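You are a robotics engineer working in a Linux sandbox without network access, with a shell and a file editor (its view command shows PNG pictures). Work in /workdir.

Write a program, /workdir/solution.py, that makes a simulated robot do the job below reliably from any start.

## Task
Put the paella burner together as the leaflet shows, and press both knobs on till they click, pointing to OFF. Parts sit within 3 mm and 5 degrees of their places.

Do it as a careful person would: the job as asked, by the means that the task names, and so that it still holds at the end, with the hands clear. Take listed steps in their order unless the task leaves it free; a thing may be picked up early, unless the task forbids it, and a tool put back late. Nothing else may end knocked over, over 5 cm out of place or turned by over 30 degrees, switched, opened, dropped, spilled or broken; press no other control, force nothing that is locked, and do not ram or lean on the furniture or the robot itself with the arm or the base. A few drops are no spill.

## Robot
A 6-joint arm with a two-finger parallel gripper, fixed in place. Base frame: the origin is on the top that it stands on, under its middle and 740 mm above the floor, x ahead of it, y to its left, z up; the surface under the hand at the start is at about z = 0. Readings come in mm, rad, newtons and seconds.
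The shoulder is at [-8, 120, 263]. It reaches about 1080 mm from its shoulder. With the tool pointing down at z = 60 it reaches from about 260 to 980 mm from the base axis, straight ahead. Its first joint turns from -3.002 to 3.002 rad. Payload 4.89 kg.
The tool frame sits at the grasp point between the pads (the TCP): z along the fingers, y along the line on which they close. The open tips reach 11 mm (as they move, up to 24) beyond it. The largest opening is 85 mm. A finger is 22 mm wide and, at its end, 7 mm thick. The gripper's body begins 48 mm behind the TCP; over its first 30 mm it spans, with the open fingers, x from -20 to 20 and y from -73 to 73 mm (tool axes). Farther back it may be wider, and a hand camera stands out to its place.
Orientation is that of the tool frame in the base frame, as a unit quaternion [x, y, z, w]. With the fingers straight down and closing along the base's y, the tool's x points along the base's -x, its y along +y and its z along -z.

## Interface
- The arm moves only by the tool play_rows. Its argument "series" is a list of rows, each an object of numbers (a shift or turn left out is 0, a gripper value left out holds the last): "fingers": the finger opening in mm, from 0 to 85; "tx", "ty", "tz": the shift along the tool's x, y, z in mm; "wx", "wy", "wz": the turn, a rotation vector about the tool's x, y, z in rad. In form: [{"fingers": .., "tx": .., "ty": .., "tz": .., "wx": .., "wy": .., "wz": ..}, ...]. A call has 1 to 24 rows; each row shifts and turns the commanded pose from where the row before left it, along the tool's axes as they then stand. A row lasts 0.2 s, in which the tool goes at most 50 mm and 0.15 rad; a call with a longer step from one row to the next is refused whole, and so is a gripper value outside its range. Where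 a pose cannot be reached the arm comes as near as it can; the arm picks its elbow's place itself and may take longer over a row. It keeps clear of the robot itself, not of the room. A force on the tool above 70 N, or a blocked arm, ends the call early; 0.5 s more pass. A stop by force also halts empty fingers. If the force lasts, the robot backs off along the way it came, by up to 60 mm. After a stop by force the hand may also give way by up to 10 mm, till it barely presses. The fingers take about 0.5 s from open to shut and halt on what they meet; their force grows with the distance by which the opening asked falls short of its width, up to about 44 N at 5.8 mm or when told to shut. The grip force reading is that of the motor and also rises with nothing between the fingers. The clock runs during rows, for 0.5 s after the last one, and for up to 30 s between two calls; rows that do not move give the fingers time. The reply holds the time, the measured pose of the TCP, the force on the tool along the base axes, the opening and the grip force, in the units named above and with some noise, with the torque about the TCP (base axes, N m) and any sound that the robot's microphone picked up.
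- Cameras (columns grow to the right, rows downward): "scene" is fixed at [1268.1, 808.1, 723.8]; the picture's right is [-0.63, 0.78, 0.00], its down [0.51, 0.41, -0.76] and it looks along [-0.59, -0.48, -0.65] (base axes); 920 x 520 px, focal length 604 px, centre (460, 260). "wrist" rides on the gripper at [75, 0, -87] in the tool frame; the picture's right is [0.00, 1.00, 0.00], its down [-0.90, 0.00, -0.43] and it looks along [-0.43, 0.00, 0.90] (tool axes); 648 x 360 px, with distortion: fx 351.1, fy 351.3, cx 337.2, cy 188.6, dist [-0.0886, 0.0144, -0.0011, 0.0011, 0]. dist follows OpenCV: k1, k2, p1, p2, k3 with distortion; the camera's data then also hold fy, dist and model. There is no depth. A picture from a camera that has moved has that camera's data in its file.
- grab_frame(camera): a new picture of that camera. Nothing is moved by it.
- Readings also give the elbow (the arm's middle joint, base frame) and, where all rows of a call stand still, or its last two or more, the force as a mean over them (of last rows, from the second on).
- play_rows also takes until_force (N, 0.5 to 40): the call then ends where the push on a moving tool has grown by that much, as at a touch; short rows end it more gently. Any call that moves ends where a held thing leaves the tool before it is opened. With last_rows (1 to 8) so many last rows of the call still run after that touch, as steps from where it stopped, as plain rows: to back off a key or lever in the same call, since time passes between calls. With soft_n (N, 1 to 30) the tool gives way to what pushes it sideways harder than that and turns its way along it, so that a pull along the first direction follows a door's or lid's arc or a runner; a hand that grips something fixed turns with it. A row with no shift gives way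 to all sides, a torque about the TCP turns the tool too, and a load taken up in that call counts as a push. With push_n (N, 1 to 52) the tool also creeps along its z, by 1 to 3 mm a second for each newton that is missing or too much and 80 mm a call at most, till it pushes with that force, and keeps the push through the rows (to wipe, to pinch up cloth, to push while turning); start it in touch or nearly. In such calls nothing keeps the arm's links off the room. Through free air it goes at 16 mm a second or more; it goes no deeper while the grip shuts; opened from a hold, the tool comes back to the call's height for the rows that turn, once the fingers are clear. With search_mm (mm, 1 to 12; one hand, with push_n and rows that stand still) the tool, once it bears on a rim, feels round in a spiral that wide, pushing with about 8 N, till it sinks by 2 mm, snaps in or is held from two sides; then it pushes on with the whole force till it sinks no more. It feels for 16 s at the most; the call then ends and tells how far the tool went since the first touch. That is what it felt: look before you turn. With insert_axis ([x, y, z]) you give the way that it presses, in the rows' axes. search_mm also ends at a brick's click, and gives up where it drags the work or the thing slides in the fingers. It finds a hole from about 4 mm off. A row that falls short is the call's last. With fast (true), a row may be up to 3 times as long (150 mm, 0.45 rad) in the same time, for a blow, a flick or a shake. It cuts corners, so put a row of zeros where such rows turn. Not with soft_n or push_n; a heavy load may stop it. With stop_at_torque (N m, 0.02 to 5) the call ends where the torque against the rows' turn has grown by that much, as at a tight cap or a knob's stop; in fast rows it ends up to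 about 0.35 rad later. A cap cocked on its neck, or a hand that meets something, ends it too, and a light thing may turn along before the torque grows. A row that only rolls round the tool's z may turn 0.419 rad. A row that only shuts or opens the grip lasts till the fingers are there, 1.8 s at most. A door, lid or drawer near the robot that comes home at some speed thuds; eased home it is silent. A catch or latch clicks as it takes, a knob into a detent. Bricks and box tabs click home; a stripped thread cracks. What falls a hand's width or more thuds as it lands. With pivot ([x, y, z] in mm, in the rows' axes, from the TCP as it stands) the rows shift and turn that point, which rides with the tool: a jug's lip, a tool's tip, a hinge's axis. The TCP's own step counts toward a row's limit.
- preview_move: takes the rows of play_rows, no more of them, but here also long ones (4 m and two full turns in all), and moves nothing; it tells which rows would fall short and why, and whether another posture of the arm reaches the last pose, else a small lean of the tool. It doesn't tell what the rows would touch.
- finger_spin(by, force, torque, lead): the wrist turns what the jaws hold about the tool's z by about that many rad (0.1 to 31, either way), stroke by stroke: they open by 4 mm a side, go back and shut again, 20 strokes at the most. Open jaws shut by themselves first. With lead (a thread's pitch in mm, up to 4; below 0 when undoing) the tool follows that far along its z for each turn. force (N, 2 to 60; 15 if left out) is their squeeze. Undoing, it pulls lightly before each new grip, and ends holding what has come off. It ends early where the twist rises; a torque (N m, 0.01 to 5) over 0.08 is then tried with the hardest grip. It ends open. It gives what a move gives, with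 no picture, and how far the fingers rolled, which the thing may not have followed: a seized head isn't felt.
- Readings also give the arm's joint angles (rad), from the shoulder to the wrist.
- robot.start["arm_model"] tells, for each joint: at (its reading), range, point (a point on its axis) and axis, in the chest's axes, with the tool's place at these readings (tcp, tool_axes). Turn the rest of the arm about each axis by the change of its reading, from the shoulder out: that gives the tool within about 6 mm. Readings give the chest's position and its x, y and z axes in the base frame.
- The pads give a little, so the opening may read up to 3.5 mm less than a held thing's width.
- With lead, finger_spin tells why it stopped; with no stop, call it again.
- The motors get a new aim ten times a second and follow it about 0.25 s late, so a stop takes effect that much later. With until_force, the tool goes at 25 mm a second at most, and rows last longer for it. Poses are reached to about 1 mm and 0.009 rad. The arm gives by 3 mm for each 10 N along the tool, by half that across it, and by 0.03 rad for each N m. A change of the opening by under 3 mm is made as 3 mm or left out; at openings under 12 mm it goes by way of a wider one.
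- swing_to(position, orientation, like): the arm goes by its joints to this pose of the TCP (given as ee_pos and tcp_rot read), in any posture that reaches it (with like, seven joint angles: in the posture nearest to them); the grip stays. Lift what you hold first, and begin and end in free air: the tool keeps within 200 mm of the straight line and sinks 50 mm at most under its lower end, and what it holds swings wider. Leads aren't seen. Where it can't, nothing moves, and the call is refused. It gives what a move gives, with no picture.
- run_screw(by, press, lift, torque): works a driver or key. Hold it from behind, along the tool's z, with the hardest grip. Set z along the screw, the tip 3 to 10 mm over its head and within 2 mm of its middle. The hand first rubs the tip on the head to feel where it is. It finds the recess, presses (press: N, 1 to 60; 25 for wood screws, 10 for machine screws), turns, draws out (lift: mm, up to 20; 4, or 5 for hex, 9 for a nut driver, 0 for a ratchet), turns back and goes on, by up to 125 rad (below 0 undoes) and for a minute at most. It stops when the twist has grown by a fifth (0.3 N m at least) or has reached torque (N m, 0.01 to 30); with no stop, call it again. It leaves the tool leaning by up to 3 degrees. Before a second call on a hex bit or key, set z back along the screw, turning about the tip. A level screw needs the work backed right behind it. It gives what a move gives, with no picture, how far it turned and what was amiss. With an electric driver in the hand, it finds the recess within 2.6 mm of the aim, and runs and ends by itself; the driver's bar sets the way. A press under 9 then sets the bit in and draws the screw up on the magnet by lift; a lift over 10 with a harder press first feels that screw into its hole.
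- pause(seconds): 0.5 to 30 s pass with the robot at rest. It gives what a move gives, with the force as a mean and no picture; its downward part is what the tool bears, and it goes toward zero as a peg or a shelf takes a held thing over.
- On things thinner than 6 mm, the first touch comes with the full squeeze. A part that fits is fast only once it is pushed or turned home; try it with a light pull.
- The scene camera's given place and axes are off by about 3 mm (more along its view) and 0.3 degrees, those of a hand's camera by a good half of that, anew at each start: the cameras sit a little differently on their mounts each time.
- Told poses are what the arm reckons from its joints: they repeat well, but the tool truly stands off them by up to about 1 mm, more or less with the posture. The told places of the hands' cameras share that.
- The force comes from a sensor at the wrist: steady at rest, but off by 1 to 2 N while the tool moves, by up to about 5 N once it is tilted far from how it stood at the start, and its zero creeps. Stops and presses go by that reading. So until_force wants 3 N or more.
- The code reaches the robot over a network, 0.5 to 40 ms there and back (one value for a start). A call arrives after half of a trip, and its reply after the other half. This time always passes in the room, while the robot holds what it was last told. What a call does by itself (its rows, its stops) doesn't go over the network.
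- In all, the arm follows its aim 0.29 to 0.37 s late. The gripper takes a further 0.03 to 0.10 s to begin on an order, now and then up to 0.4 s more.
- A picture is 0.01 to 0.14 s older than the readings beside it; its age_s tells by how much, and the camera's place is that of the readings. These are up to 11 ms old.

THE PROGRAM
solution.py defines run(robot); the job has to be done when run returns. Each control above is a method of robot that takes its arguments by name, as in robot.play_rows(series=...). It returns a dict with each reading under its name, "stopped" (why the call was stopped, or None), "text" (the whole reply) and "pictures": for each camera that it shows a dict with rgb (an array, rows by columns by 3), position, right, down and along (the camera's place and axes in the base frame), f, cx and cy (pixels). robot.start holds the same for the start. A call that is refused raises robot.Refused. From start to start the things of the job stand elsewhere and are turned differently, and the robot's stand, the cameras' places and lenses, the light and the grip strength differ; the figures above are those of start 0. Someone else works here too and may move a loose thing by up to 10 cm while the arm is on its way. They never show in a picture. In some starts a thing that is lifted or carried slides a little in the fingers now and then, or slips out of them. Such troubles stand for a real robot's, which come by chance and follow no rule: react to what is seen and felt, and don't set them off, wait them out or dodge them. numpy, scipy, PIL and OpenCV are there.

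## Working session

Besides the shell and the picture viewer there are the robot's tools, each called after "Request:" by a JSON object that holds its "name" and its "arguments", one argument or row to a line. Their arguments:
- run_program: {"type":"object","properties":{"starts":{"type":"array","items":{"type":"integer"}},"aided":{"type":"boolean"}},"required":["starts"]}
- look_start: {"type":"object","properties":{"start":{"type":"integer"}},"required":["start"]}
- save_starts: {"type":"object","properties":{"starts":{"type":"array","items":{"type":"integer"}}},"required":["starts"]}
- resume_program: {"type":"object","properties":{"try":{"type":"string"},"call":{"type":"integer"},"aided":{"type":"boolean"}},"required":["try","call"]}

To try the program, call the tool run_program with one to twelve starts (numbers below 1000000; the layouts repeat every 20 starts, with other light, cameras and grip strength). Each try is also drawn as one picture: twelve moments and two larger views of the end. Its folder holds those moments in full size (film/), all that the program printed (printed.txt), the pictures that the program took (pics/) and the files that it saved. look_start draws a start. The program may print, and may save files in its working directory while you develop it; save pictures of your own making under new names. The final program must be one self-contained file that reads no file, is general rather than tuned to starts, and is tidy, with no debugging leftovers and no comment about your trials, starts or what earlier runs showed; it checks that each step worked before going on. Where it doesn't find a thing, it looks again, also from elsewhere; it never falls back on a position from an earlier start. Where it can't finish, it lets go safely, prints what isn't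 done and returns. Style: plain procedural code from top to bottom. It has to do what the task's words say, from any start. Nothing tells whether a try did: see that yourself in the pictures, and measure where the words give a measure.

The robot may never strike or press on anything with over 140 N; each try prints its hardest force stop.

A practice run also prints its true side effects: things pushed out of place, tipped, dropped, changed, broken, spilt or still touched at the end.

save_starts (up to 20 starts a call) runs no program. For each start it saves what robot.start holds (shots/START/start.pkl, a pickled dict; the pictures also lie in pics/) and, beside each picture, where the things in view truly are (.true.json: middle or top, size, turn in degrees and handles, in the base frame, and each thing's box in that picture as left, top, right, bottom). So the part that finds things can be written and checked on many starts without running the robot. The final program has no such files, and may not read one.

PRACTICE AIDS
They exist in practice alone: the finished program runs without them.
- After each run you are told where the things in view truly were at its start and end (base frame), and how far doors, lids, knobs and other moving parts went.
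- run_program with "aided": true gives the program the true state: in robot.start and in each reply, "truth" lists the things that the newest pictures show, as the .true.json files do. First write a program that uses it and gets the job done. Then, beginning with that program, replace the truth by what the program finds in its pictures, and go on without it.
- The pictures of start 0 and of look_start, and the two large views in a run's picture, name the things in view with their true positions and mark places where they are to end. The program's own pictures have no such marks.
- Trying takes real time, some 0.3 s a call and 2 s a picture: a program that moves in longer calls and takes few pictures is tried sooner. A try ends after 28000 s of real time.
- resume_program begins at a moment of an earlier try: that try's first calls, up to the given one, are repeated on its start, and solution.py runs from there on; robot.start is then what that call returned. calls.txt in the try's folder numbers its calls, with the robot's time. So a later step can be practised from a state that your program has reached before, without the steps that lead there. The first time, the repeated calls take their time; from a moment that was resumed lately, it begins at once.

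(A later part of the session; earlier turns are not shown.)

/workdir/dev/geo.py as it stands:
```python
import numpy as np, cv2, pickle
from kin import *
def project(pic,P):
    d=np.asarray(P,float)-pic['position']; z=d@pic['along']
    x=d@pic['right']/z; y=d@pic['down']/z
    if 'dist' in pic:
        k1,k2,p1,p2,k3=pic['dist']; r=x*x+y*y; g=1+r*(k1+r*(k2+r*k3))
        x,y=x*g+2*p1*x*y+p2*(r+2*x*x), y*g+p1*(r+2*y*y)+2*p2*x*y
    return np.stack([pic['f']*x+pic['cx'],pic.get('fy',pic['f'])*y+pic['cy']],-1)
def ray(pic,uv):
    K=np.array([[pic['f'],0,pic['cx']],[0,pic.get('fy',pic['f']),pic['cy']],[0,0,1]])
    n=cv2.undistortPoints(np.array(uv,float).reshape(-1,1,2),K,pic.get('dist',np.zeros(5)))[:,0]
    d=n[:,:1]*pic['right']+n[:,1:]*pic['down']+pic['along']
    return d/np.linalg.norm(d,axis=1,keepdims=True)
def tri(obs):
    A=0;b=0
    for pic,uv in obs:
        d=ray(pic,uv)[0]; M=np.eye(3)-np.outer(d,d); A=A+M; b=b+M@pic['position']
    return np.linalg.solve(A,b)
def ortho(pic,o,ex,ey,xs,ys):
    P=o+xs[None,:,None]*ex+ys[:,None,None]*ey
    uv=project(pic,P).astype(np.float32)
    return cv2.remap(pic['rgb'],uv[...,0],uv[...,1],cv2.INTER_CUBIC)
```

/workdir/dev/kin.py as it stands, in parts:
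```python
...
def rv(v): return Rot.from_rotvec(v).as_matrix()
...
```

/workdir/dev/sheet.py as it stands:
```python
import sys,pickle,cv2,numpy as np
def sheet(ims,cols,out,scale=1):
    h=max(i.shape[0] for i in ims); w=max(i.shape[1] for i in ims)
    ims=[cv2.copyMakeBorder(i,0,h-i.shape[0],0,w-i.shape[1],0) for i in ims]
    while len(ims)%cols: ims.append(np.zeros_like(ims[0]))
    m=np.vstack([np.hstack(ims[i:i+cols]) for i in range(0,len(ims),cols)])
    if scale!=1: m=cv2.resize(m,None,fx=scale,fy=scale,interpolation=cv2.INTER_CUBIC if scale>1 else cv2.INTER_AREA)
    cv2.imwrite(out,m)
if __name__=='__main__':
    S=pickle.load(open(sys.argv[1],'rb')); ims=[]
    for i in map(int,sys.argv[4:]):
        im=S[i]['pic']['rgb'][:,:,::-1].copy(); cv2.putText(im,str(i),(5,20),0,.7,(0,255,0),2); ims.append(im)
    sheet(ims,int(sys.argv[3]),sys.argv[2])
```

View /tmp/a.png

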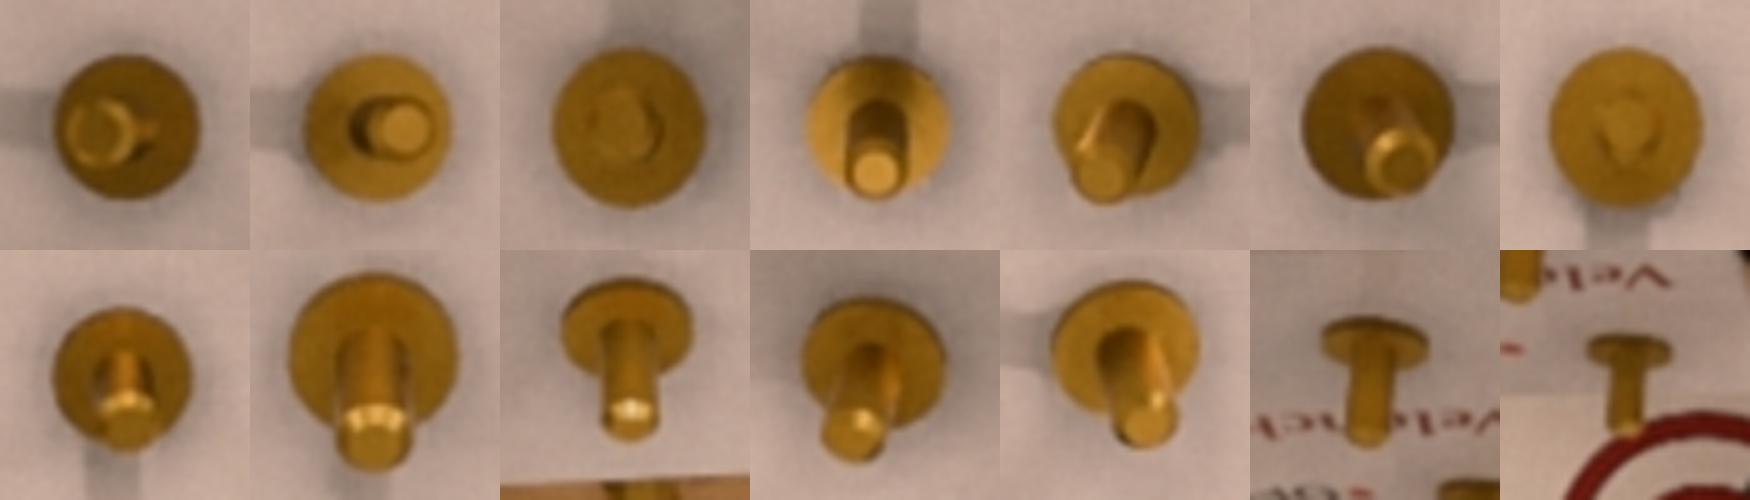

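View /tmp/b.png

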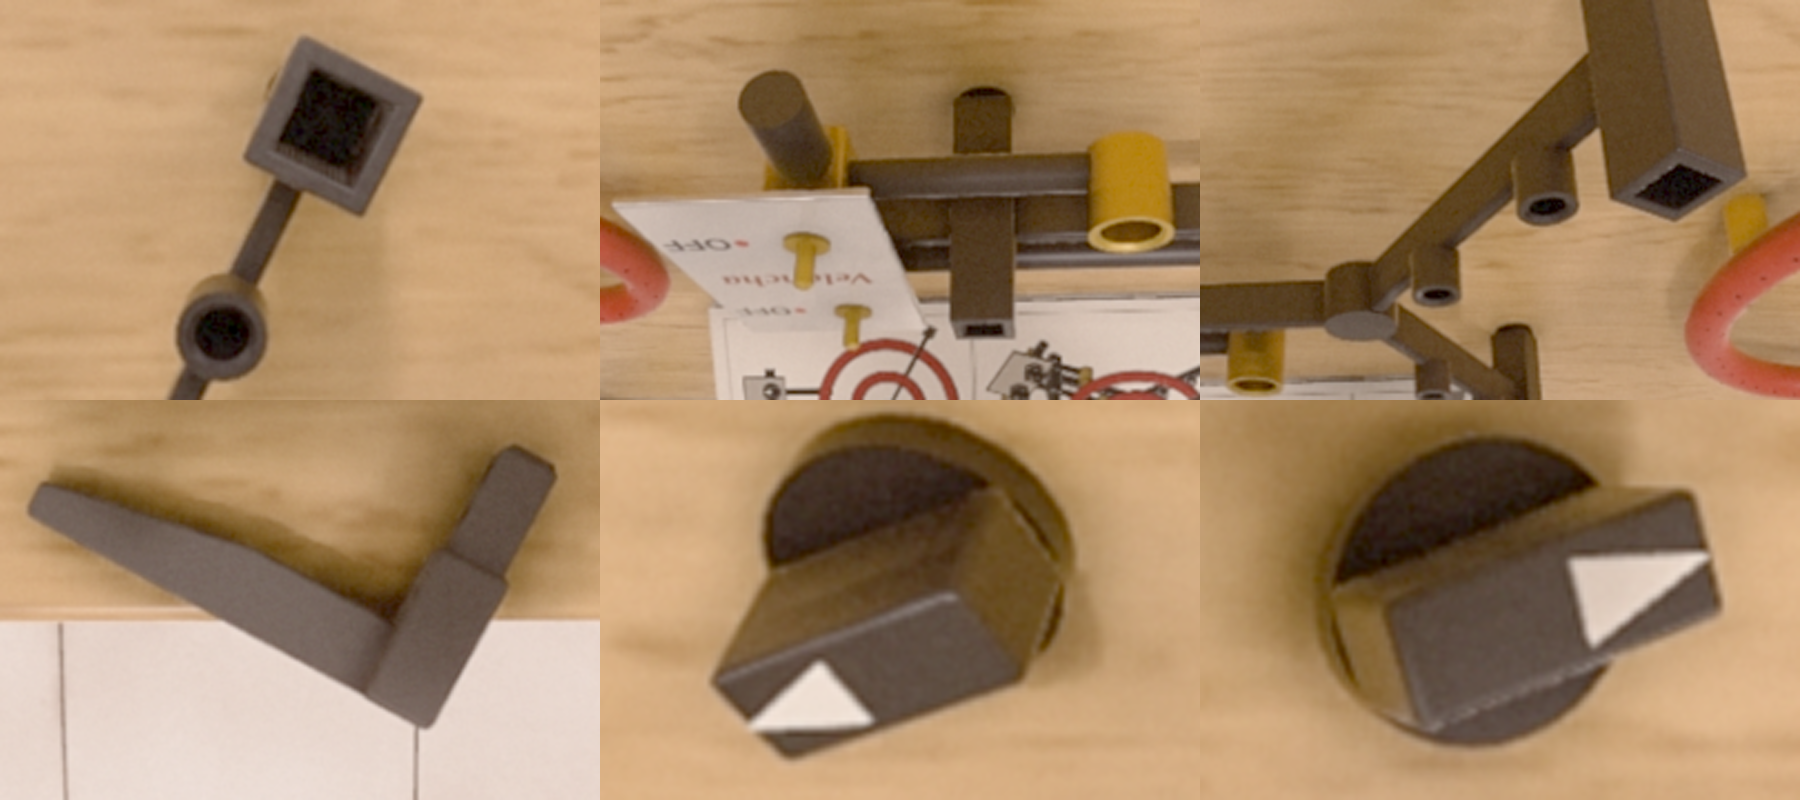

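```bash
cd /workdir/dev; cat > mod.py <<'EOF'
from geo import *
from scipy.spatial import ConvexHull
from scipy.ndimage import map_coordinates, gaussian_filter1d
PAINT={'black':(40,35,35),'white':(200,200,200),'brass':(160,110,15),'red':(150,35,30),'wood':(180,130,70),'steel':(140,110,70),'mask':(0,0,0)}
NAMES=list(PAINT); RGB=np.array([PAINT[n] for n in NAMES],float)
def pose(R=np.eye(3),p=(0,0,0)):
    T=np.eye(4); T[:3,:3]=R; T[:3,3]=p; return T
def rz(a): return rv(Z*a)
def app(T,P): return np.asarray(P)@T[:3,:3].T+T[:3,3]
def box(x0,x1,y0,y1,z0,z1): return np.array([(x,y,z) for x in(x0,x1) for y in(y0,y1) for z in(z0,z1)],float)
def rbox(x0,x1,y0,y1,z0,z1,c):
    return np.vstack([box(x0,x1,y0+c,y1-c,z0+c,z1-c),box(x0+c,x1-c,y0,y1,z0+c,z1-c),box(x0+c,x1-c,y0+c,y1-c,z0,z1)])
def cyl(x,y,r,z0,z1,n=24,axis=2,r1=None):
    a=np.arange(n)*2*np.pi/n; k=1+(np.pi/n)**2/3
    P=np.vstack([np.c_[x+k*q*np.cos(a),y+k*q*np.sin(a),np.full(n,z)] for z,q in((z0,r),(z1,r if r1 is None else r1))])
    return P[:,[[2,0,1],[0,2,1],[0,1,2]][axis]]
def build(parts):
    V=np.vstack([p for p,_ in parts]); idx=np.cumsum([0]+[len(p) for p,_ in parts])
    return dict(V=V,idx=idx,planes=[np.unique(ConvexHull(p).equations.round(5),axis=0) for p,_ in parts],paint=np.array([NAMES.index(c) for _,c in parts]))
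def first_hit(model,o,D):
    best=np.full(len(D),np.inf); who=np.full(len(D),-1)
    for k,pl in enumerate(model['planes']):
        V=model['V'][model['idx'][k]:model['idx'][k+1]]; c=V.mean(0); r=np.linalg.norm(V-c,axis=1).max()
        s=np.flatnonzero(((c-o)@(c-o)-(D@(c-o))**2)<r*r)
        if not len(s): continue
        den=D[s]@pl[:,:3].T; t=-(pl[:,:3]@o+pl[:,3])/np.where(abs(den)<1e-12,1e-12,den)
        tin=np.where(den<0,t,0).max(1); tout=np.where(den>=0,t,np.inf).min(1)
        h=(tin<tout)&(tin<best[s]); best[s[h]]=tin[h]; who[s[h]]=k
    return best,who
def finger_mask(pic):
    m=np.zeros((360,648),np.uint8)
    cv2.fillPoly(m,[np.array([(0,340),(90,312),(150,255),(188,234),(216,234),(224,285),(175,360),(0,360)]),np.array([(648,340),(590,312),(530,255),(488,234),(460,234),(452,285),(500,360),(648,360)])],1)
    return m
def outline(model,T,pic,step=3.):
    W=app(T,model['V']); d=W-pic['position']; z=d@pic['along']
    xy=np.c_[d@pic['right'],d@pic['down']]/np.maximum(z,1)[:,None]*pic['f']
    A,B,S,K=[],[],[],[]
    for k in range(len(model['planes'])):
        i0,i1=model['idx'][k:k+2]
        if z[i0:i1].min()<20: continue
        h=cv2.convexHull(xy[i0:i1].astype(np.float32),returnPoints=False)[:,0]+i0; g=np.roll(h,-1)
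        c=np.r_[0,np.cumsum(np.linalg.norm(xy[g]-xy[h],axis=1))]; s=np.arange(step/2,c[-1],step)
        j=np.searchsorted(c,s)-1
        A.append(h[j]);B.append(g[j]);S.append((s-c[j])/(c[j+1]-c[j]));K.append(np.full(len(j),k))
    if not A: return None
    A,B,S,K=map(np.concatenate,(A,B,S,K))
    P=W[A]+(W[B]-W[A])*S[:,None]; e=W[B]-W[A]; e/=np.linalg.norm(e,axis=1,keepdims=True)
    uv=project(pic,P); t=project(pic,P+.1*e)-uv; n=np.c_[t[:,1],-t[:,0]]/np.linalg.norm(t,axis=1,keepdims=True)
    H,Wd=pic['rgb'].shape[:2]; flat=xy[A]+(xy[B]-xy[A])*S[:,None]
    ok=(uv[:,0]>4)&(uv[:,0]<Wd-5)&(uv[:,1]>4)&(uv[:,1]<H-5)&(np.abs(flat).max(1)<1.3*pic['f'])
    if 'dist' in pic: ok[ok]=finger_mask(pic)[uv[ok,1].astype(int),uv[ok,0].astype(int)]==0
    A,B,S,K,P,uv,n=[a[ok] for a in(A,B,S,K,P,uv,n)]
    if len(A)==0: return None
    Ti=np.linalg.inv(T); o=app(Ti,pic['position'])
    hit=lambda s:first_hit(model,o,ray(pic,uv+s*n)@T[:3,:3])[1]
    paint=np.r_[model['paint'],NAMES.index('wood')]
    i1,i2,o1,o2=hit(-.3),hit(-2.),hit(.5),hit(2.5)
    diff=RGB[paint[o1]]-RGB[paint[K]]; ch=np.abs(diff).argmax(1); d=diff[np.arange(len(ch)),ch]
    ok=(i1==K)&(paint[i2]==paint[K])&(paint[o2]==paint[o1])&(np.abs(d)>70)
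    return dict(A=A[ok],B=B[ok],S=S[ok],K=K[ok],P=P[ok],uv=uv[ok],n=n[ok],ch=ch[ok],sign=np.sign(d[ok]))
def measure(pic,o,reach):
    s=np.arange(-reach-1.5,reach+1.51,.5); prof=0
    for side in(-1,0,1):
        q=o['uv'][:,None]+s[None,:,None]*o['n'][:,None]+side*o['n'][:,None,::-1]*[1,-1]
        im=cv2.remap(pic['rgb'].astype(np.float32),q[...,0].astype(np.float32),q[...,1].astype(np.float32),cv2.INTER_CUBIC,borderMode=cv2.BORDER_REPLICATE)
        prof=prof+im[np.arange(len(q)),:,o['ch']]/3
    g=gaussian_filter1d(prof,1.3,axis=1,order=1,mode='nearest')*2*o['sign'][:,None]
    j=(g*np.exp(-.5*(s/(reach+1))**2))[:,3:-3].argmax(1)+3; r=np.arange(len(j))
    j=j+(g[r,j+1]>g[r,j])-(g[r,j-1]>g[r,j]).astype(int)
    a,b,c=g[r,j-1],g[r,j],g[r,j+1]
    off=s[j]+.25*(a-c)/np.minimum(a-2*b+c,-1e-6)
    return off,(b>6)&(b>=a)&(b>=c),b
def moved(pic,d):
    C=np.c_[pic['right'],pic['down'],pic['along']]; C=Rot.from_matrix(C).as_matrix(); D=C@rv(d[3:6])
    return dict(pic,position=pic['position']+C@d[:3],right=D[:,0],down=D[:,1],along=D[:,2])
def draw(pic,o,off=None,ok=None,k=3,crop=True):
    im=cv2.resize((255*(pic['rgb'][:,:,::-1]/255.)**.7).astype(np.uint8),None,fx=k,fy=k,interpolation=cv2.INTER_CUBIC)
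    for i,u in enumerate(o['uv']):
        bad=off is not None and (not ok[i] or abs(off[i])>.7)
        cv2.circle(im,tuple(np.round(((u+.5)*k-.5)*8).astype(int)),8,(255,0,255) if bad else (0,255,0),-1,cv2.LINE_AA,3)
    if crop:
        a=np.maximum(o['uv'].min(0)-10,0)*k; b=(o['uv'].max(0)+10)*k
        im=im[int(a[1]):int(b[1]),int(a[0]):int(b[0])]
    return im
def fitdims(fn,par,pics,T0,fixed=(),cal=np.zeros(6),fitcal=True,viewsig=0.3,reaches=(6,4,3,2,2,1.5,1.5),dofs=(0,1,5),bias0=None):
    keys=[k for k in par if k not in fixed]; nk=len(keys); nv=len(pics)
    x=np.r_[[par[k] for k in keys],np.zeros(6),cal,0. if bias0 is None else bias0,np.zeros(3*nv)]; x0=x.copy()
    sig=np.r_[np.full(nk,4.),[(50 if i<3 else 1) if i in dofs else 1e-6 for i in range(6)],([1.5]*3+[.003]*3) if fitcal else [1e-6]*6,1 if bias0 is None else 1e-6,np.full(3*nv,viewsig)]
    def state(x):
        p=dict(par,**dict(zip(keys,x[:nk]))); T=pose(rv(x[nk+3:nk+6])@T0[:3,:3],T0[:3,3]+x[nk:nk+3])
        ps=[moved(q,x[nk+6:nk+12]) for q in pics]
        for i,q in enumerate(ps): q['position']=q['position']+x[nk+13+3*i:nk+16+3*i]
        return p,T,ps
    for reach in reaches:
        p,T,ps=state(x); m=build(fn(p)); O=[outline(m,T,q,2.) for q in ps]; M=[measure(q,o,reach) for q,o in zip(ps,O)]
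        def res(x):
            p,T,ps=state(x); W=app(T,np.vstack([a for a,_ in fn(p)])); out=[]
            for q,o,(off,ok,_) in zip(ps,O,M):
                P=W[o['A']]+(W[o['B']]-W[o['A']])*o['S'][:,None]
                out.append((((project(q,P)-o['uv'])*o['n']).sum(1)+x[nk+12]*o['sign']-off)[ok])
            return np.concatenate(out)
        r=res(x); h=np.minimum(sig,1)*1e-2
        J=np.array([(res(x+h[i]*np.eye(len(x))[i])-r)/h[i] for i in range(len(x))]).T; dx=np.zeros(len(x))
        for _ in range(6):
            e=r+J@dx; w=1/(1+(e/(reach*.2))**2)/.6**2
            Hh=J.T@(w[:,None]*J)+np.diag(1/sig**2); dx=-np.linalg.solve(Hh,J.T@(w*r)+(x-x0)/sig**2)
        x=x+dx
    p,T,ps=state(x); sd=np.sqrt(np.diag(np.linalg.inv(Hh)))
    print('n',len(e),'median',np.median(abs(e)).round(3),'bias',x[nk+12].round(2),'cal',x[nk+6:nk+12].round(4))
    print(' '.join(f'{k}={p[k]:.2f}({s:.2f})' for k,s in zip(keys,sd)))
    print('pos',T[:3,3].round(2),'rot',Rot.from_matrix(T[:3,:3]).as_euler('xyz',degrees=True).round(2),'view rms',x[nk+13:].reshape(-1,3).std(0).round(2))
    return p,T,ps,x[nk+6:nk+12],x[nk+13:].reshape(-1,3)
def show(fn,p,T,ps,out,cols=3,k=2,size=None):
    from sheet import sheet
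    m=build(fn(p)); ims=[]
    for q in ps:
        o=outline(m,T,q); off,ok,_=measure(q,o,3); im=draw(q,o,off,ok,k)
        if size: s=min(size[0]/im.shape[1],size[1]/im.shape[0]); im=cv2.resize(im,None,fx=s,fy=s,interpolation=cv2.INTER_AREA)
        ims.append(im)
    sheet(ims,cols,out)
EOF
cat > fitframe.py <<'EOF'
from mod import *
S=[s['pic'] for s in pickle.load(open('shots4.pkl','rb'))]
par=dict(R=150,pw=10,pz=82,pz0=6,fr=9,hr=13,hz0=30,hz1=53,aw=3,az0=32,az1=50,cs=55,cl=110,cr=7.5,cz0=45,cz1=62,sy=30.5,ssx=45.7,slx=105,sr=11,sz0=32,sz1=62,tr=6,tz=42,px0=175,px1=248,py=57,plz=62.5,plt=1.5,vx=200,vy=30.5,colr=7,colz=65,spr=3,spz=78,mr=8,mz=40,my=75,ax=190)
def fn(p):
    globals().update({'_'+k:v for k,v in p.items()}); out=[]
    for k in range(3):
        Q=rz(k*2*np.pi/3).T
        out+=[(rbox(_R-_pw,_R+_pw,-_pw,_pw,_pz0,_pz,.4)@Q,'black'),(cyl(_R,0,_fr,0,_pz0+1)@Q,'black'),(box(0,_R if k else _ax,-_aw,_aw,_az0,_az1)@Q,'black')]
        if k: out+=[(cyl(c,0,_cr,_cz0,_cz1)@Q,'black') for c in(_cs,_cl)]
    out+=[(cyl(0,0,_hr,_hz0,_hz1),'black'),(box(_px0,_px1,-_py,_py,_plz-_plt,_plz),'white'),(cyl(_vx,_mz,_mr,-_my,_my-8,axis=1),'black')]
    for x,s in((_ssx,1),(_slx,-1)):
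        out+=[(cyl(x,s*_sy,_sr,_sz0,_sz1),'brass'),(cyl(s*_sy,_tz,_tr,x,_vx-10,axis=0),'black'),(cyl(_vx,s*_vy,_colr,_plz-1,_colz),'brass'),(cyl(_vx,s*_vy,_spr,_plz,_spz),'brass'),(box(_vx-11,_vx+11,s*_vy-11,s*_vy+11,30,58),'brass')]
    return out
if __name__=='__main__':
    PAINT['brass']=(160,110,-5); RGB[2]=PAINT['brass']
    pics=[S[i] for i in range(20)]
    p,T,ps,cal,vw=fitdims(fn,par,pics,pose(rz(np.radians(-176)),(627.2,216,0)))
    print(vw.round(1).tolist())
    pickle.dump((p,T,cal),open('frame4.pkl','wb'))
    show(fn,p,T,[ps[i] for i in (5,7,13,16,18,19)],'/tmp/a.png',cols=2,size=(900,480))
EOF
time python3 fitframe.py
```

```text
n 19555 median 0.135 bias -0.2 cal [ 1.2660e-01  4.6460e-01  2.1497e+00 -1.6000e-03 -7.0000e-04  2.0000e-04]
R=150.03(0.08) pw=9.94(0.01) pz=84.03(0.11) pz0=3.11(0.16) fr=10.66(0.06) hr=13.85(0.03) hz0=33.13(0.12) hz1=54.32(0.12) aw=2.90(0.01) az0=34.98(0.10) az1=52.23(0.10) cs=55.02(0.04) cl=109.96(0.07) cr=7.89(0.02) cz0=51.01(0.17) cz1=66.27(0.11) sy=29.95(0.02) ssx=46.09(0.04) slx=105.82(0.06) sr=11.92(0.02) sz0=39.01(0.11) sz1=66.29(0.11) tr=5.77(0.01) tz=45.16(0.10) px0=176.52(0.09) px1=247.10(0.13) py=55.48(0.04) plz=64.97(0.11) plt=0.89(0.07) vx=200.01(0.10) vy=30.00(0.02) colr=6.94(0.02) colz=67.13(0.12) spr=2.98(0.04) spz=79.08(0.14) mr=8.84(0.03) mz=43.01(0.11) my=69.99(0.05) ax=193.96(0.59)
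pos [627.63 216.47   0.  ] rot [  -0.      0.   -175.81] view rms [0.13 0.16 0.17]
[[0.2, 0.2, 0.0], [-0.2, 0.1, -0.0], [-0.1, -0.1, -0.0], [-0.2, -0.2, 0.1], [0.0, 0.0, -0.4], [-0.1, 0.1, -0.0], [0.1, -0.3, 0.0], [-0.1, 0.1, -0.0], [-0.0, -0.1, -0.2], [0.1, -0.1, -0.1], [0.0, 0.0, 0.1], [-0.1, -0.1, -0.1], [0.2, -0.0, -0.1], [-0.1, -0.1, -0.3], [0.3, -0.2, 0.3], [0.0, 0.1, 0.3], [0.0, 0.2, 0.2], [-0.1, 0.2, 0.0], [0.1, -0.0, -0.1], [-0.0, 0.3, -0.1]]
real	0m5.636s
user	0m6.539s
sys	0m0.251s
```

View /tmp/a.png

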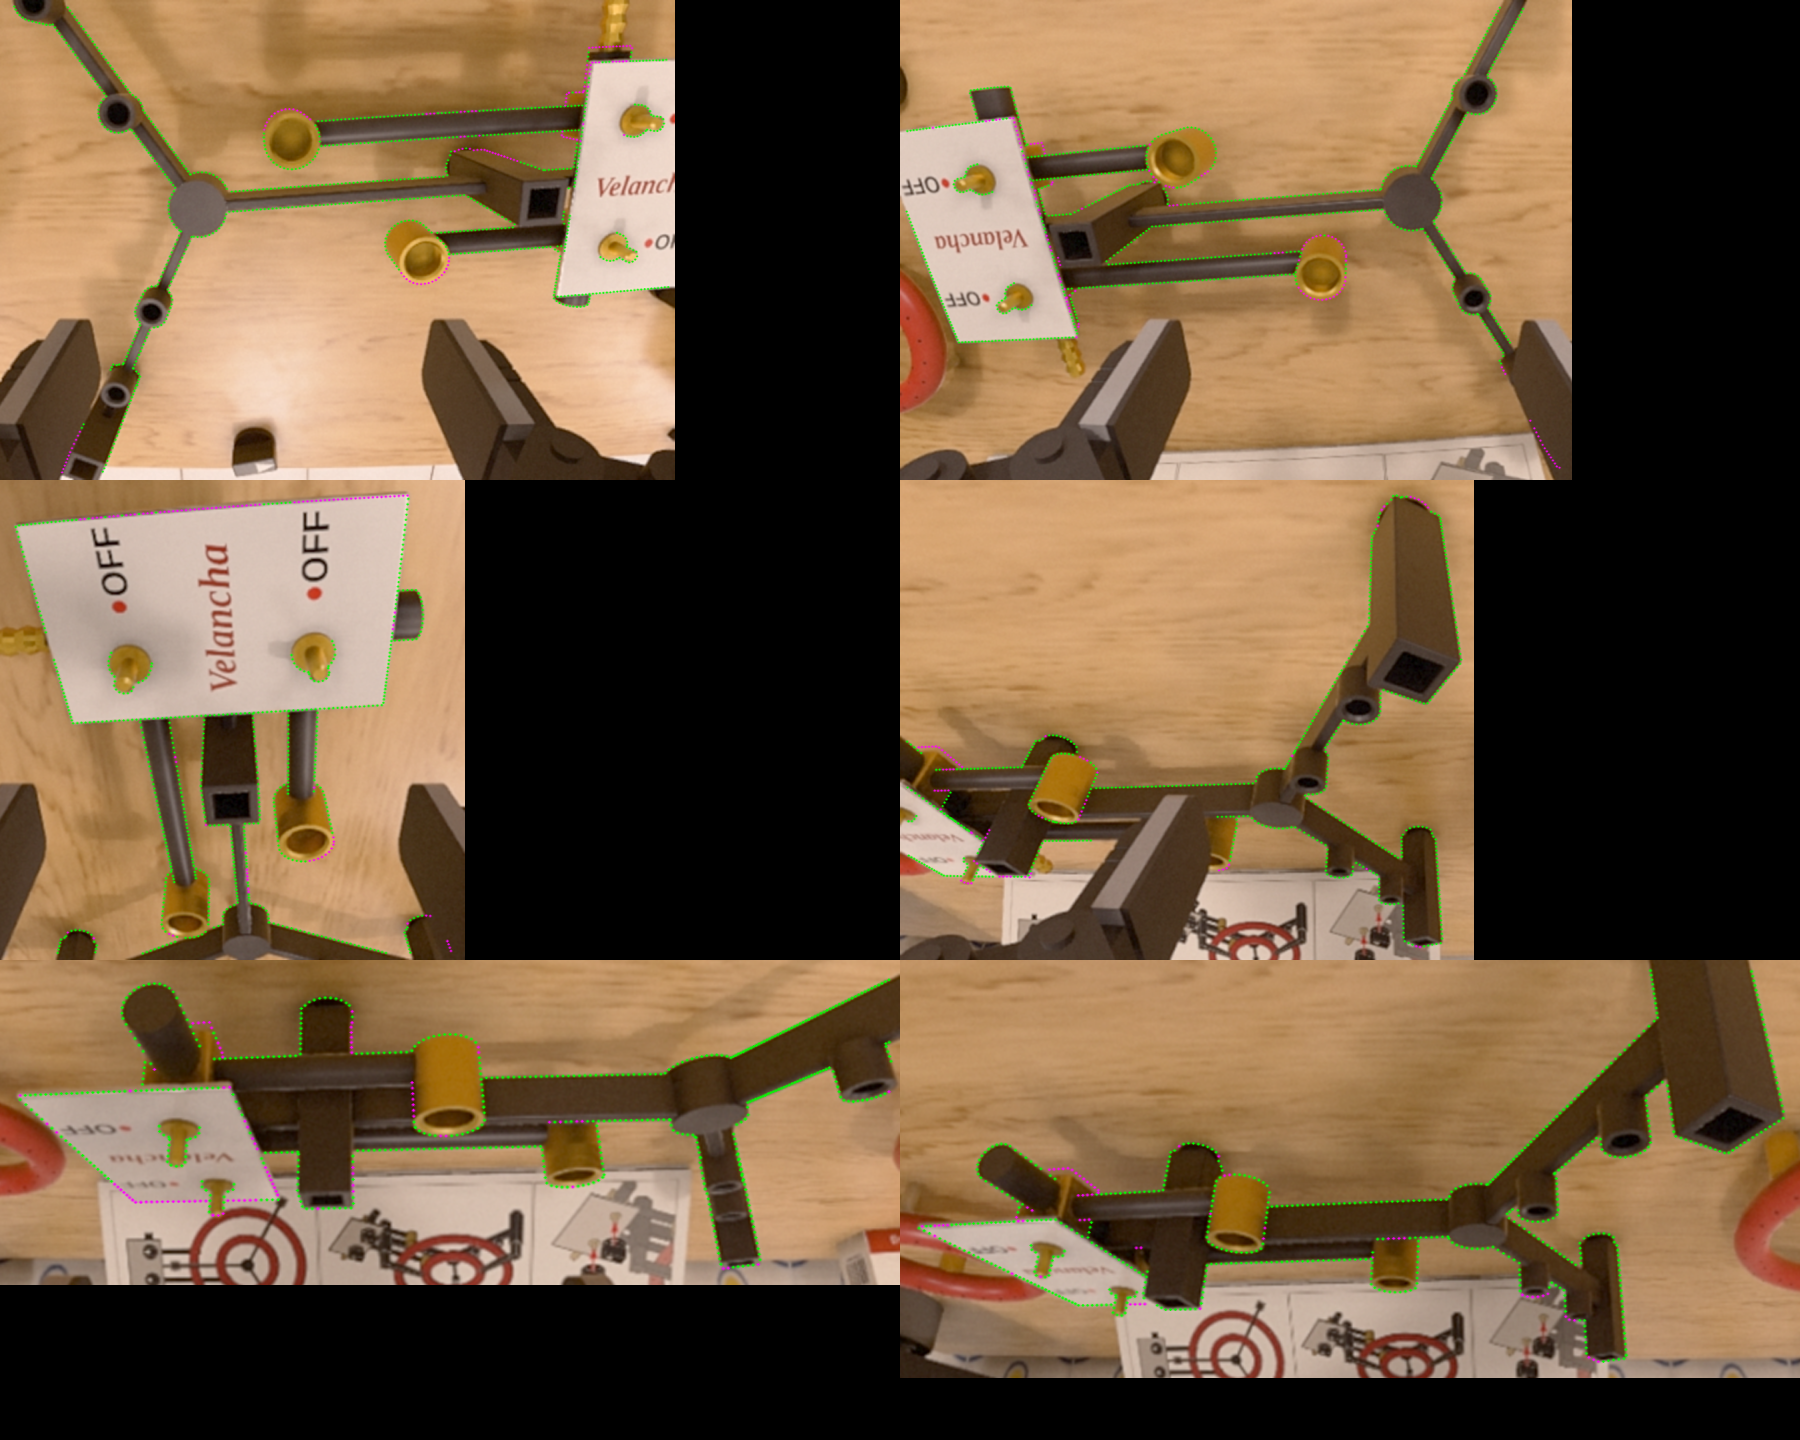

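```bash
cd /workdir/dev; cat > fitparts.py <<'EOF'
from mod import *
import fitframe as ff
S=[s['pic'] for s in pickle.load(open('shots4.pkl','rb'))]
p,T,cal=pickle.load(open('frame4.pkl','rb'))
# frame again with the post top tied to 85 and z free
par=dict(p); 
for k in 'pz pz0 hz0 hz1 az0 az1 cz0 cz1 sz0 sz1 tz plz colz spz mz'.split(): par[k]+=.9
par['pz']=85; par['pz0']=4
p,T,ps,cal,vw=fitdims(ff.fn,par,S[:20],T,fixed=('pz',),cal=cal,dofs=(0,1,2,3,4,5))
z0=T[2,3]
# support: origin at centre of the shoulder, arm along +x
sp=dict(hw=8,hh=36,pw=6,pl=22,tw=4.5,tl=3,aw=4,a0=20,ax=45,L=85,a1=28,c=1.0,at=36,hy=8,py=6)
def sup(p):
    g=lambda *k:[p[a] for a in k]
    hw,hh,pw,pl,tw,tl,aw,a0,ax,L,a1,c,at,hy,py=g(*'hw hh pw pl tw tl aw a0 ax L a1 c at hy py'.split())
    peg=np.vstack([rbox(-pw,pw,-py,py,-pl+tl,2,.5),box(-tw,tw,-tw,tw,-pl,-pl+.1)])
    arm=np.vstack([rbox(0,ax,-aw,aw,a0,at,.6),rbox(L-3,L,-aw,aw,a1,at,.6)])
    return [(rbox(-hw,hw,-hy,hy,0,hh,c),'black'),(peg,'black'),(arm,'black')]
y=np.radians(152+180)
for s in (1,-1):
    R=rz(y)@rv([s*np.pi/2,0,0]); print(s,np.round(np.array([220,413,6])-R@[38.5,0,7],1))
R=rz(y)@rv([-np.pi/2,0,0]); T0=pose(R,np.array([220,413,7])-R@[38.5,0,7])
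pics=[S[i] for i in (30,31,32,33,34,35)]
p1,T1,ps,_,_=fitdims(sup,sp,pics,T0,fixed=tuple(sp),cal=cal,fitcal=False,reaches=(12,8,6,4),dofs=range(6),bias0=-.2)
p1,T1,ps,_,_=fitdims(sup,sp,pics,T1,cal=cal,fitcal=False,dofs=range(6),bias0=-.2)
show(sup,p1,T1,ps[:4],'/tmp/a.png',cols=4,k=4,size=(450,450))
T0=pose(np.eye(3),(184.5,315,28))
pics=[S[i] for i in (30,33,34,35,36,37,29)][:6]
p2,T2,ps,_,_=fitdims(lambda p:sup(p)[::2],p1,pics,T0,cal=cal,fitcal=False,dofs=range(6),bias0=-.2,fixed=('hh','pl','pw','py','tw','tl'))
kp=dict(r=16,h=5,bx=15,by=6,tx=13,ty=6,H=24)
def knob(p): return [(cyl(0,0,p['r'],0,p['h'],n=32),'black'),(np.vstack([box(-p['bx'],p['bx'],-p['by'],p['by'],p['h']-.5,p['h']),rbox(-p['tx'],p['tx'],-p['ty'],p['ty'],p['H']-2,p['H'],.5)]),'black')]
pics=[S[i] for i in (39,40,41,42,15,14,4)]
pics=[q for q in pics if outline(build(knob(kp)),pose(rz(np.radians(-159)),(534,405,0)),q) is not None and len(outline(build(knob(kp)),pose(rz(np.radians(-159)),(534,405,0)),q)['A'])>5][:3]
pics=[S[i] for i in (9,10,11,18,26,30,34,35,37)]
p3,T3,ps,_,_=fitdims(knob,kp,pics,pose(rz(np.radians(-111)),(320,280,z0)),cal=cal,fitcal=False,bias0=-.2)
show(knob,p3,T3,ps,'/tmp/b.png',cols=9,k=4,size=(200,200))
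def ring(p):
    a=np.arange(16)*np.pi/8; n=48
    sec=np.c_[p['R']*(1+(np.pi/n)**2/3)+p['r']*1.0128*np.cos(a),0*a,p['z']+p['h']*1.0128*np.sin(a)]
    return [(np.vstack([sec@rz(2*np.pi*k/n).T,sec@rz(2*np.pi*(k+1)/n).T]),'red') for k in range(n)]
for c,R,y,ii in (((270,128),55,-165,(26,27,28,29,11,12,34,37,10)),((891,198),110,-176,(23,24,25,0,5,16,19,7))):
    p4,T4,ps,_,_=fitdims(ring,dict(R=R,r=9,z=30,h=9),[S[i] for i in ii],pose(rz(np.radians(y)),(*c,z0)),cal=cal,fitcal=False,dofs=(0,1,3,4),reaches=(4,2,1.5))
    g=np.arange(-R-15,R+15,.35); from sheet import sheet
    q=ps[0 if R==110 else 1]
    im=ortho(q,T4[:3,3]+Z*38,T4[:3,0],-T4[:3,1],g,g)[:,:,::-1]; cv2.imwrite(f'/tmp/r{R}.png',im)
    pickle.dump((T4,ps),open(f'ring{R}.pkl','wb'))
sheet([cv2.imread(f'/tmp/r{R}.png') for R in(55,110)],2,'/tmp/c.png')
a,b=cv2.imread('/tmp/a.png'),cv2.imread('/tmp/b.png'); w=max(a.shape[1],b.shape[1])
cv2.imwrite('/tmp/a.png',np.vstack([cv2.copyMakeBorder(i,0,0,0,w-i.shape[1],0) for i in(a,b)]))
EOF
python3 fitparts.py
```

```text
n 17941 median 0.131 bias -0.22 cal [ 2.121e-01  6.725e-01  1.842e+00 -1.300e-03 -1.000e-03  9.000e-04]
R=150.08(0.07) pw=9.95(0.01) pz0=3.81(0.14) fr=10.00(0.06) hr=13.86(0.03) hz0=34.00(0.08) hz1=55.22(0.08) aw=2.91(0.02) az0=35.85(0.05) az1=53.16(0.05) cs=55.04(0.04) cl=110.01(0.07) cr=7.90(0.02) cz0=51.85(0.14) cz1=67.15(0.06) sy=29.94(0.02) ssx=46.11(0.09) slx=105.92(0.08) sr=11.87(0.05) sz0=39.83(0.20) sz1=67.12(0.08) tr=5.78(0.01) tz=46.16(0.05) px0=176.58(0.09) px1=247.17(0.13) py=55.48(0.04) plz=66.03(0.06) plt=0.89(0.07) vx=200.06(0.10) vy=30.01(0.02) colr=6.95(0.02) colz=68.19(0.08) spr=3.00(0.04) spz=80.14(0.10) mr=8.86(0.03) mz=44.06(0.07) my=70.01(0.05) ax=194.68(1.31)
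pos [ 6.2770e+02  2.1645e+02 -5.7000e-01] rot [-1.0000e-02  6.0000e-02 -1.7585e+02] view rms [0.14 0.15 0.18]
1 [189.3 437.3   6. ]
-1 [182.7 424.9   6. ]
n 1438 median 0.22 bias -0.2 cal [ 2.121e-01  6.725e-01  1.842e+00 -1.300e-03 -1.000e-03  9.000e-04]

pos [183.2  424.37   7.75] rot [-91.86   2.52 -28.03] view rms [0.12 0.2  0.19]
n 1371 median 0.1 bias -0.2 cal [ 2.121e-01  6.725e-01  1.842e+00 -1.300e-03 -1.000e-03  9.000e-04]
hw=7.97(0.05) hh=34.03(0.19) pw=6.11(0.06) pl=23.99(0.17) tw=4.54(0.14) tl=1.96(0.18) aw=3.36(0.10) a0=17.55(0.16) ax=57.98(0.42) L=85.02(0.17) a1=25.81(0.19) c=1.41(0.12) at=34.04(0.17) hy=7.74(0.19) py=6.65(0.24)
pos [184.15 426.3    7.81] rot [-90.03   2.9  -28.04] view rms [0.11 0.06 0.05]
n 1343 median 0.106 bias -0.2 cal [ 2.121e-01  6.725e-01  1.842e+00 -1.300e-03 -1.000e-03  9.000e-04]
hw=7.85(0.04) aw=4.08(0.02) a0=18.42(0.08) ax=41.04(0.62) L=84.80(0.14) a1=26.34(0.15) c=1.22(0.07) at=34.09(0.09) hy=8.04(0.04)
pos [185.1  314.07  29.1 ] rot [-0.27 -0.1  -0.03] view rms [0.08 0.11 0.12]
n 704 median 0.123 bias -0.2 cal [ 2.121e-01  6.725e-01  1.842e+00 -1.300e-03 -1.000e-03  9.000e-04]
r=15.95(0.05) h=6.11(0.21) bx=14.74(0.19) by=6.30(0.20) tx=15.29(0.05) ty=6.24(0.07) H=23.81(0.13)
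pos [320.01 279.36  -0.57] rot [   0.      0.   -110.53] view rms [0.1  0.1  0.12]
n 3868 median 0.222 bias -0.19 cal [ 2.121e-01  6.725e-01  1.842e+00 -1.300e-03 -1.000e-03  9.000e-04]
R=54.99(0.05) r=9.42(0.06) z=30.03(0.18) h=9.56(0.08)
pos [270.3  126.81  -0.57] rot [-3.00e-02  8.00e-02 -1.65e+02] view rms [0.17 0.18 0.2 ]
n 3857 median 0.18 bias -0.1 cal [ 2.121e-01  6.725e-01  1.842e+00 -1.300e-03 -1.000e-03  9.000e-04]
R=109.92(0.09) r=9.31(0.04) z=30.37(0.19) h=9.53(0.06)
pos [ 8.9126e+02  1.9738e+02 -5.7000e-01] rot [-3.00e-02  1.00e-02 -1.76e+02] view rms [0.14 0.17 0.13]
```

View /tmp/a.png

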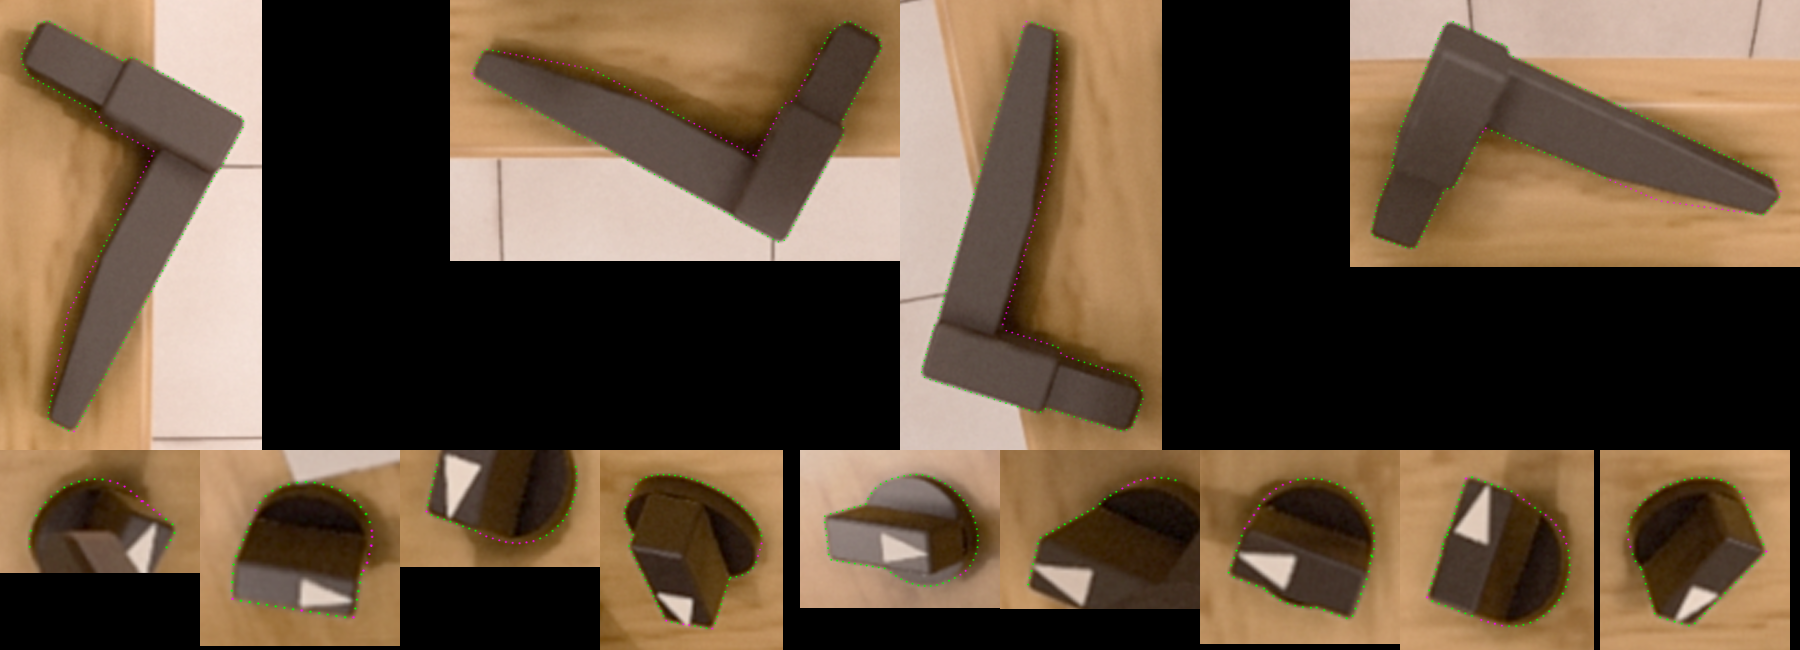

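View /tmp/c.png

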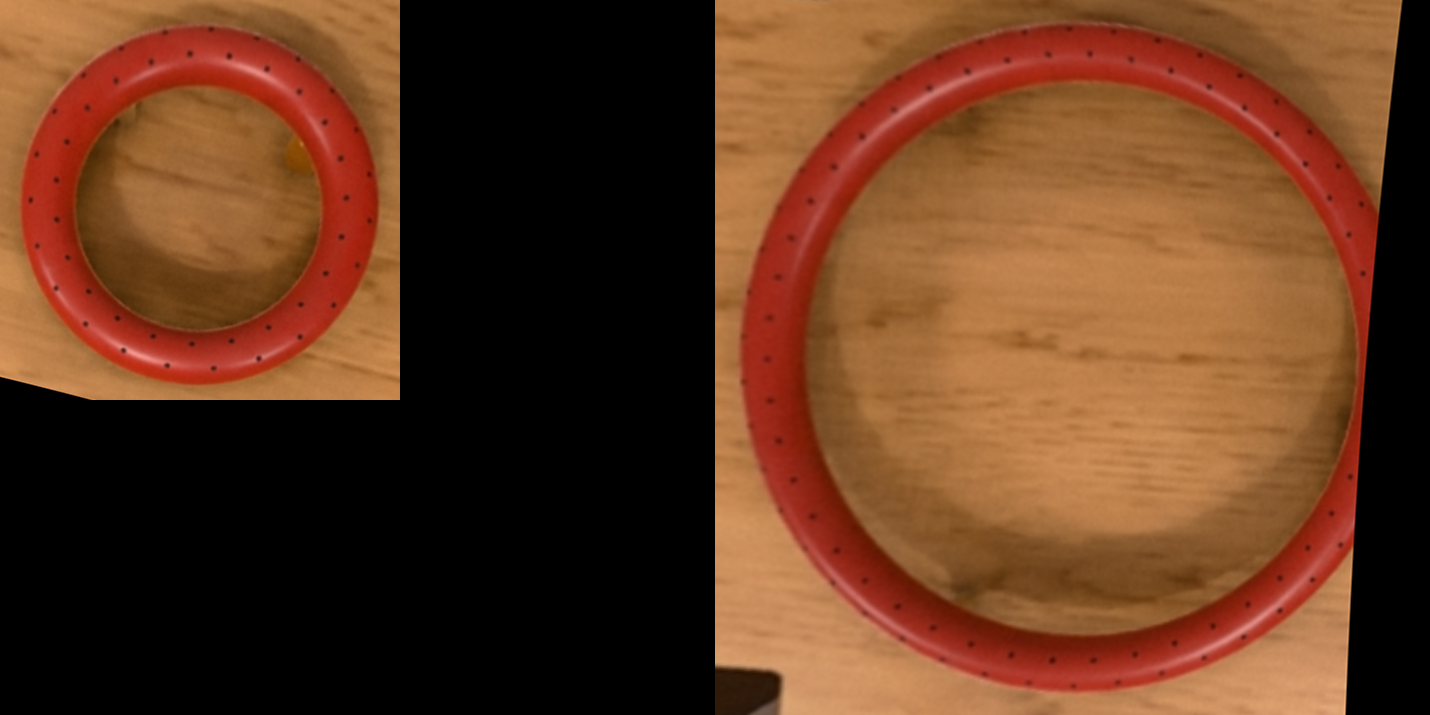

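```bash
cd /workdir/dev; cat > t.py <<'EOF'
from mod import *
from sheet import sheet
from scipy.ndimage import gaussian_filter
ims=[]
for R in(55,110):
    T,ps=pickle.load(open(f'ring{R}.pkl','rb'))
    th=np.arange(1440)*np.pi/720; ph=np.radians(np.arange(-90,91,3))
    N=np.stack([np.sin(ph)[:,None]*np.cos(th),np.sin(ph)[:,None]*np.sin(th),np.cos(ph)[:,None]+0*th],-1)
    P=9*N+np.stack([R*np.cos(th),R*np.sin(th),30+0*th],-1)
    acc=0
    for q in ps:
        W=app(T,P); uv=project(q,W).astype(np.float32); v=q['position']-W; v/=np.linalg.norm(v,axis=-1,keepdims=True)
        im=cv2.remap(q['rgb'],uv[...,0],uv[...,1],cv2.INTER_CUBIC).astype(float)
        w=np.clip((v*(N@T[:3,:3].T)).sum(-1)-.4,0,1)*(im[...,0]>1.9*im[...,1])
        d=np.clip(gaussian_filter(im[...,0],(4,6))-im[...,0],-30,60)*w; acc=acc+d
    F=np.fft.rfft(acc,axis=1); 
    for rows in (slice(0,30),slice(30,61)):
        a=abs(F[rows,10:70]); i,j=np.unravel_index(a.argmax(),a.shape); n=j+10; i+=rows.start
        pr=abs(F[i-3:i+4,n]); pr=pr-pr.min()
        print(R,'n',n,'tube angle',np.degrees(ph[i-3:i+4]@pr/pr.sum()),'phase deg',np.degrees(-np.angle(F[i,n])/n),'pitch',360/n)
S=[s['pic'] for s in pickle.load(open('shots4.pkl','rb'))]
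p,T,cal=pickle.load(open('frame4.pkl','rb')); cal=np.array([.21,.67,1.84,-.0013,-.001,.0009]); S=[moved(q,cal) for q in S]
T=pose(rz(np.radians(-175.85)),(627.7,216.45,-.57))
g=np.arange(-15,15,.1)
def orth(i,o,ex,ey,g=g,gam=.5):
    im=ortho(S[i],o,ex,ey,g,g)[:,:,::-1]; im=(255*(im/255.)**gam).astype(np.uint8)
    for k in range(0,len(g),10): im[len(g)//2-2:len(g)//2+2,k]=(0,255,0); 
    for k in range(0,len(g),50): im[len(g)//2-6:len(g)//2+6,k]=(0,255,0)
    return im
Q=T[:3,:3]@rz(-2*np.pi/3)
ims=[orth(15,T[:3,3]+Q@[150,0,85],Q[:,0],Q[:,1]),orth(15,T[:3,3]+Q@[110,0,67],Q[:,0],Q[:,1]),orth(9,app(T,[105.8,-30,67]),T[:3,0],T[:3,1],gam=1),orth(5,app(T,[46.1,30,67]),T[:3,0],T[:3,1],gam=1)]
Ts,_=pickle.load(open('ring55.pkl','rb')); Tl,_=pickle.load(open('ring110.pkl','rb'))
def leg(i,p):
    v=p-S[i]['position']; e=np.cross(v,Z); e/=np.linalg.norm(e); return orth(i,p+Z*10,e,-Z,gam=.8)
ims+=[leg(12,app(Ts,[46.1,30,0])),leg(18,app(Ts,[46.1,30,0])),leg(19,app(Tl,[105.8,-30,0])),leg(16,app(Tl,[-55,95.3,0])),leg(18,app(Ts,[-27.5,-47.6,0])),leg(37,app(Ts,[-27.5,-47.6,0]))]
ims+=[orth(35,np.array([320.01,279.36,23.4]),rz(np.radians(-110.5))[:,0],rz(np.radians(-110.5))[:,1],g=g*1.),orth(35,np.array([185,359,29.4]),np.array([1.,0,0]),np.array([0,1.,0]),gam=1)]
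sheet(ims,6,'/tmp/a.png')
Tt=lambda *a: tri([(S[a[i]],a[i+1]) for i in range(0,len(a),2)]).round(1)
print('holder top',Tt(34,(221,33),35,(437,15)),Tt(34,(457,34),35,(435,251)),'rail',Tt(34,(211,208),35,(253,-5)),Tt(34,(468,209),35,(257,260),37,(448,30)))
print('holes',Tt(34,(259,68),35,(404,55)),Tt(34,(416,68),35,(402,212),37,(258,55)))
print('leaflet',Tt(20,(135,16),22,(188,33)),Tt(20,(540,12),21,(485,9)))
EOF
python3 t.py
```

```text
55 n 23 tube angle -25.69750782571208 phase deg 0.4547962375970952 pitch 15.652173913043478
55 n 46 tube angle 25.807915441520723 phase deg 0.34831081454197393 pitch 7.826086956521739
110 n 46 tube angle -24.45766964394609 phase deg 0.40303301418643817 pitch 7.826086956521739
110 n 46 tube angle 23.84017957287503 phase deg -3.493778526302748 pitch 7.826086956521739
holder top [170.6 252.6  45.5] [159.7 388.2  11.2] rail [257.5 259.6  85.2] [265.  382.4  51.4]
holes [184.3 268.2  25.1] [185.  359.2  28.4]
leaflet [312.    1.7   5.7] [729.4  34.   10.9]
```

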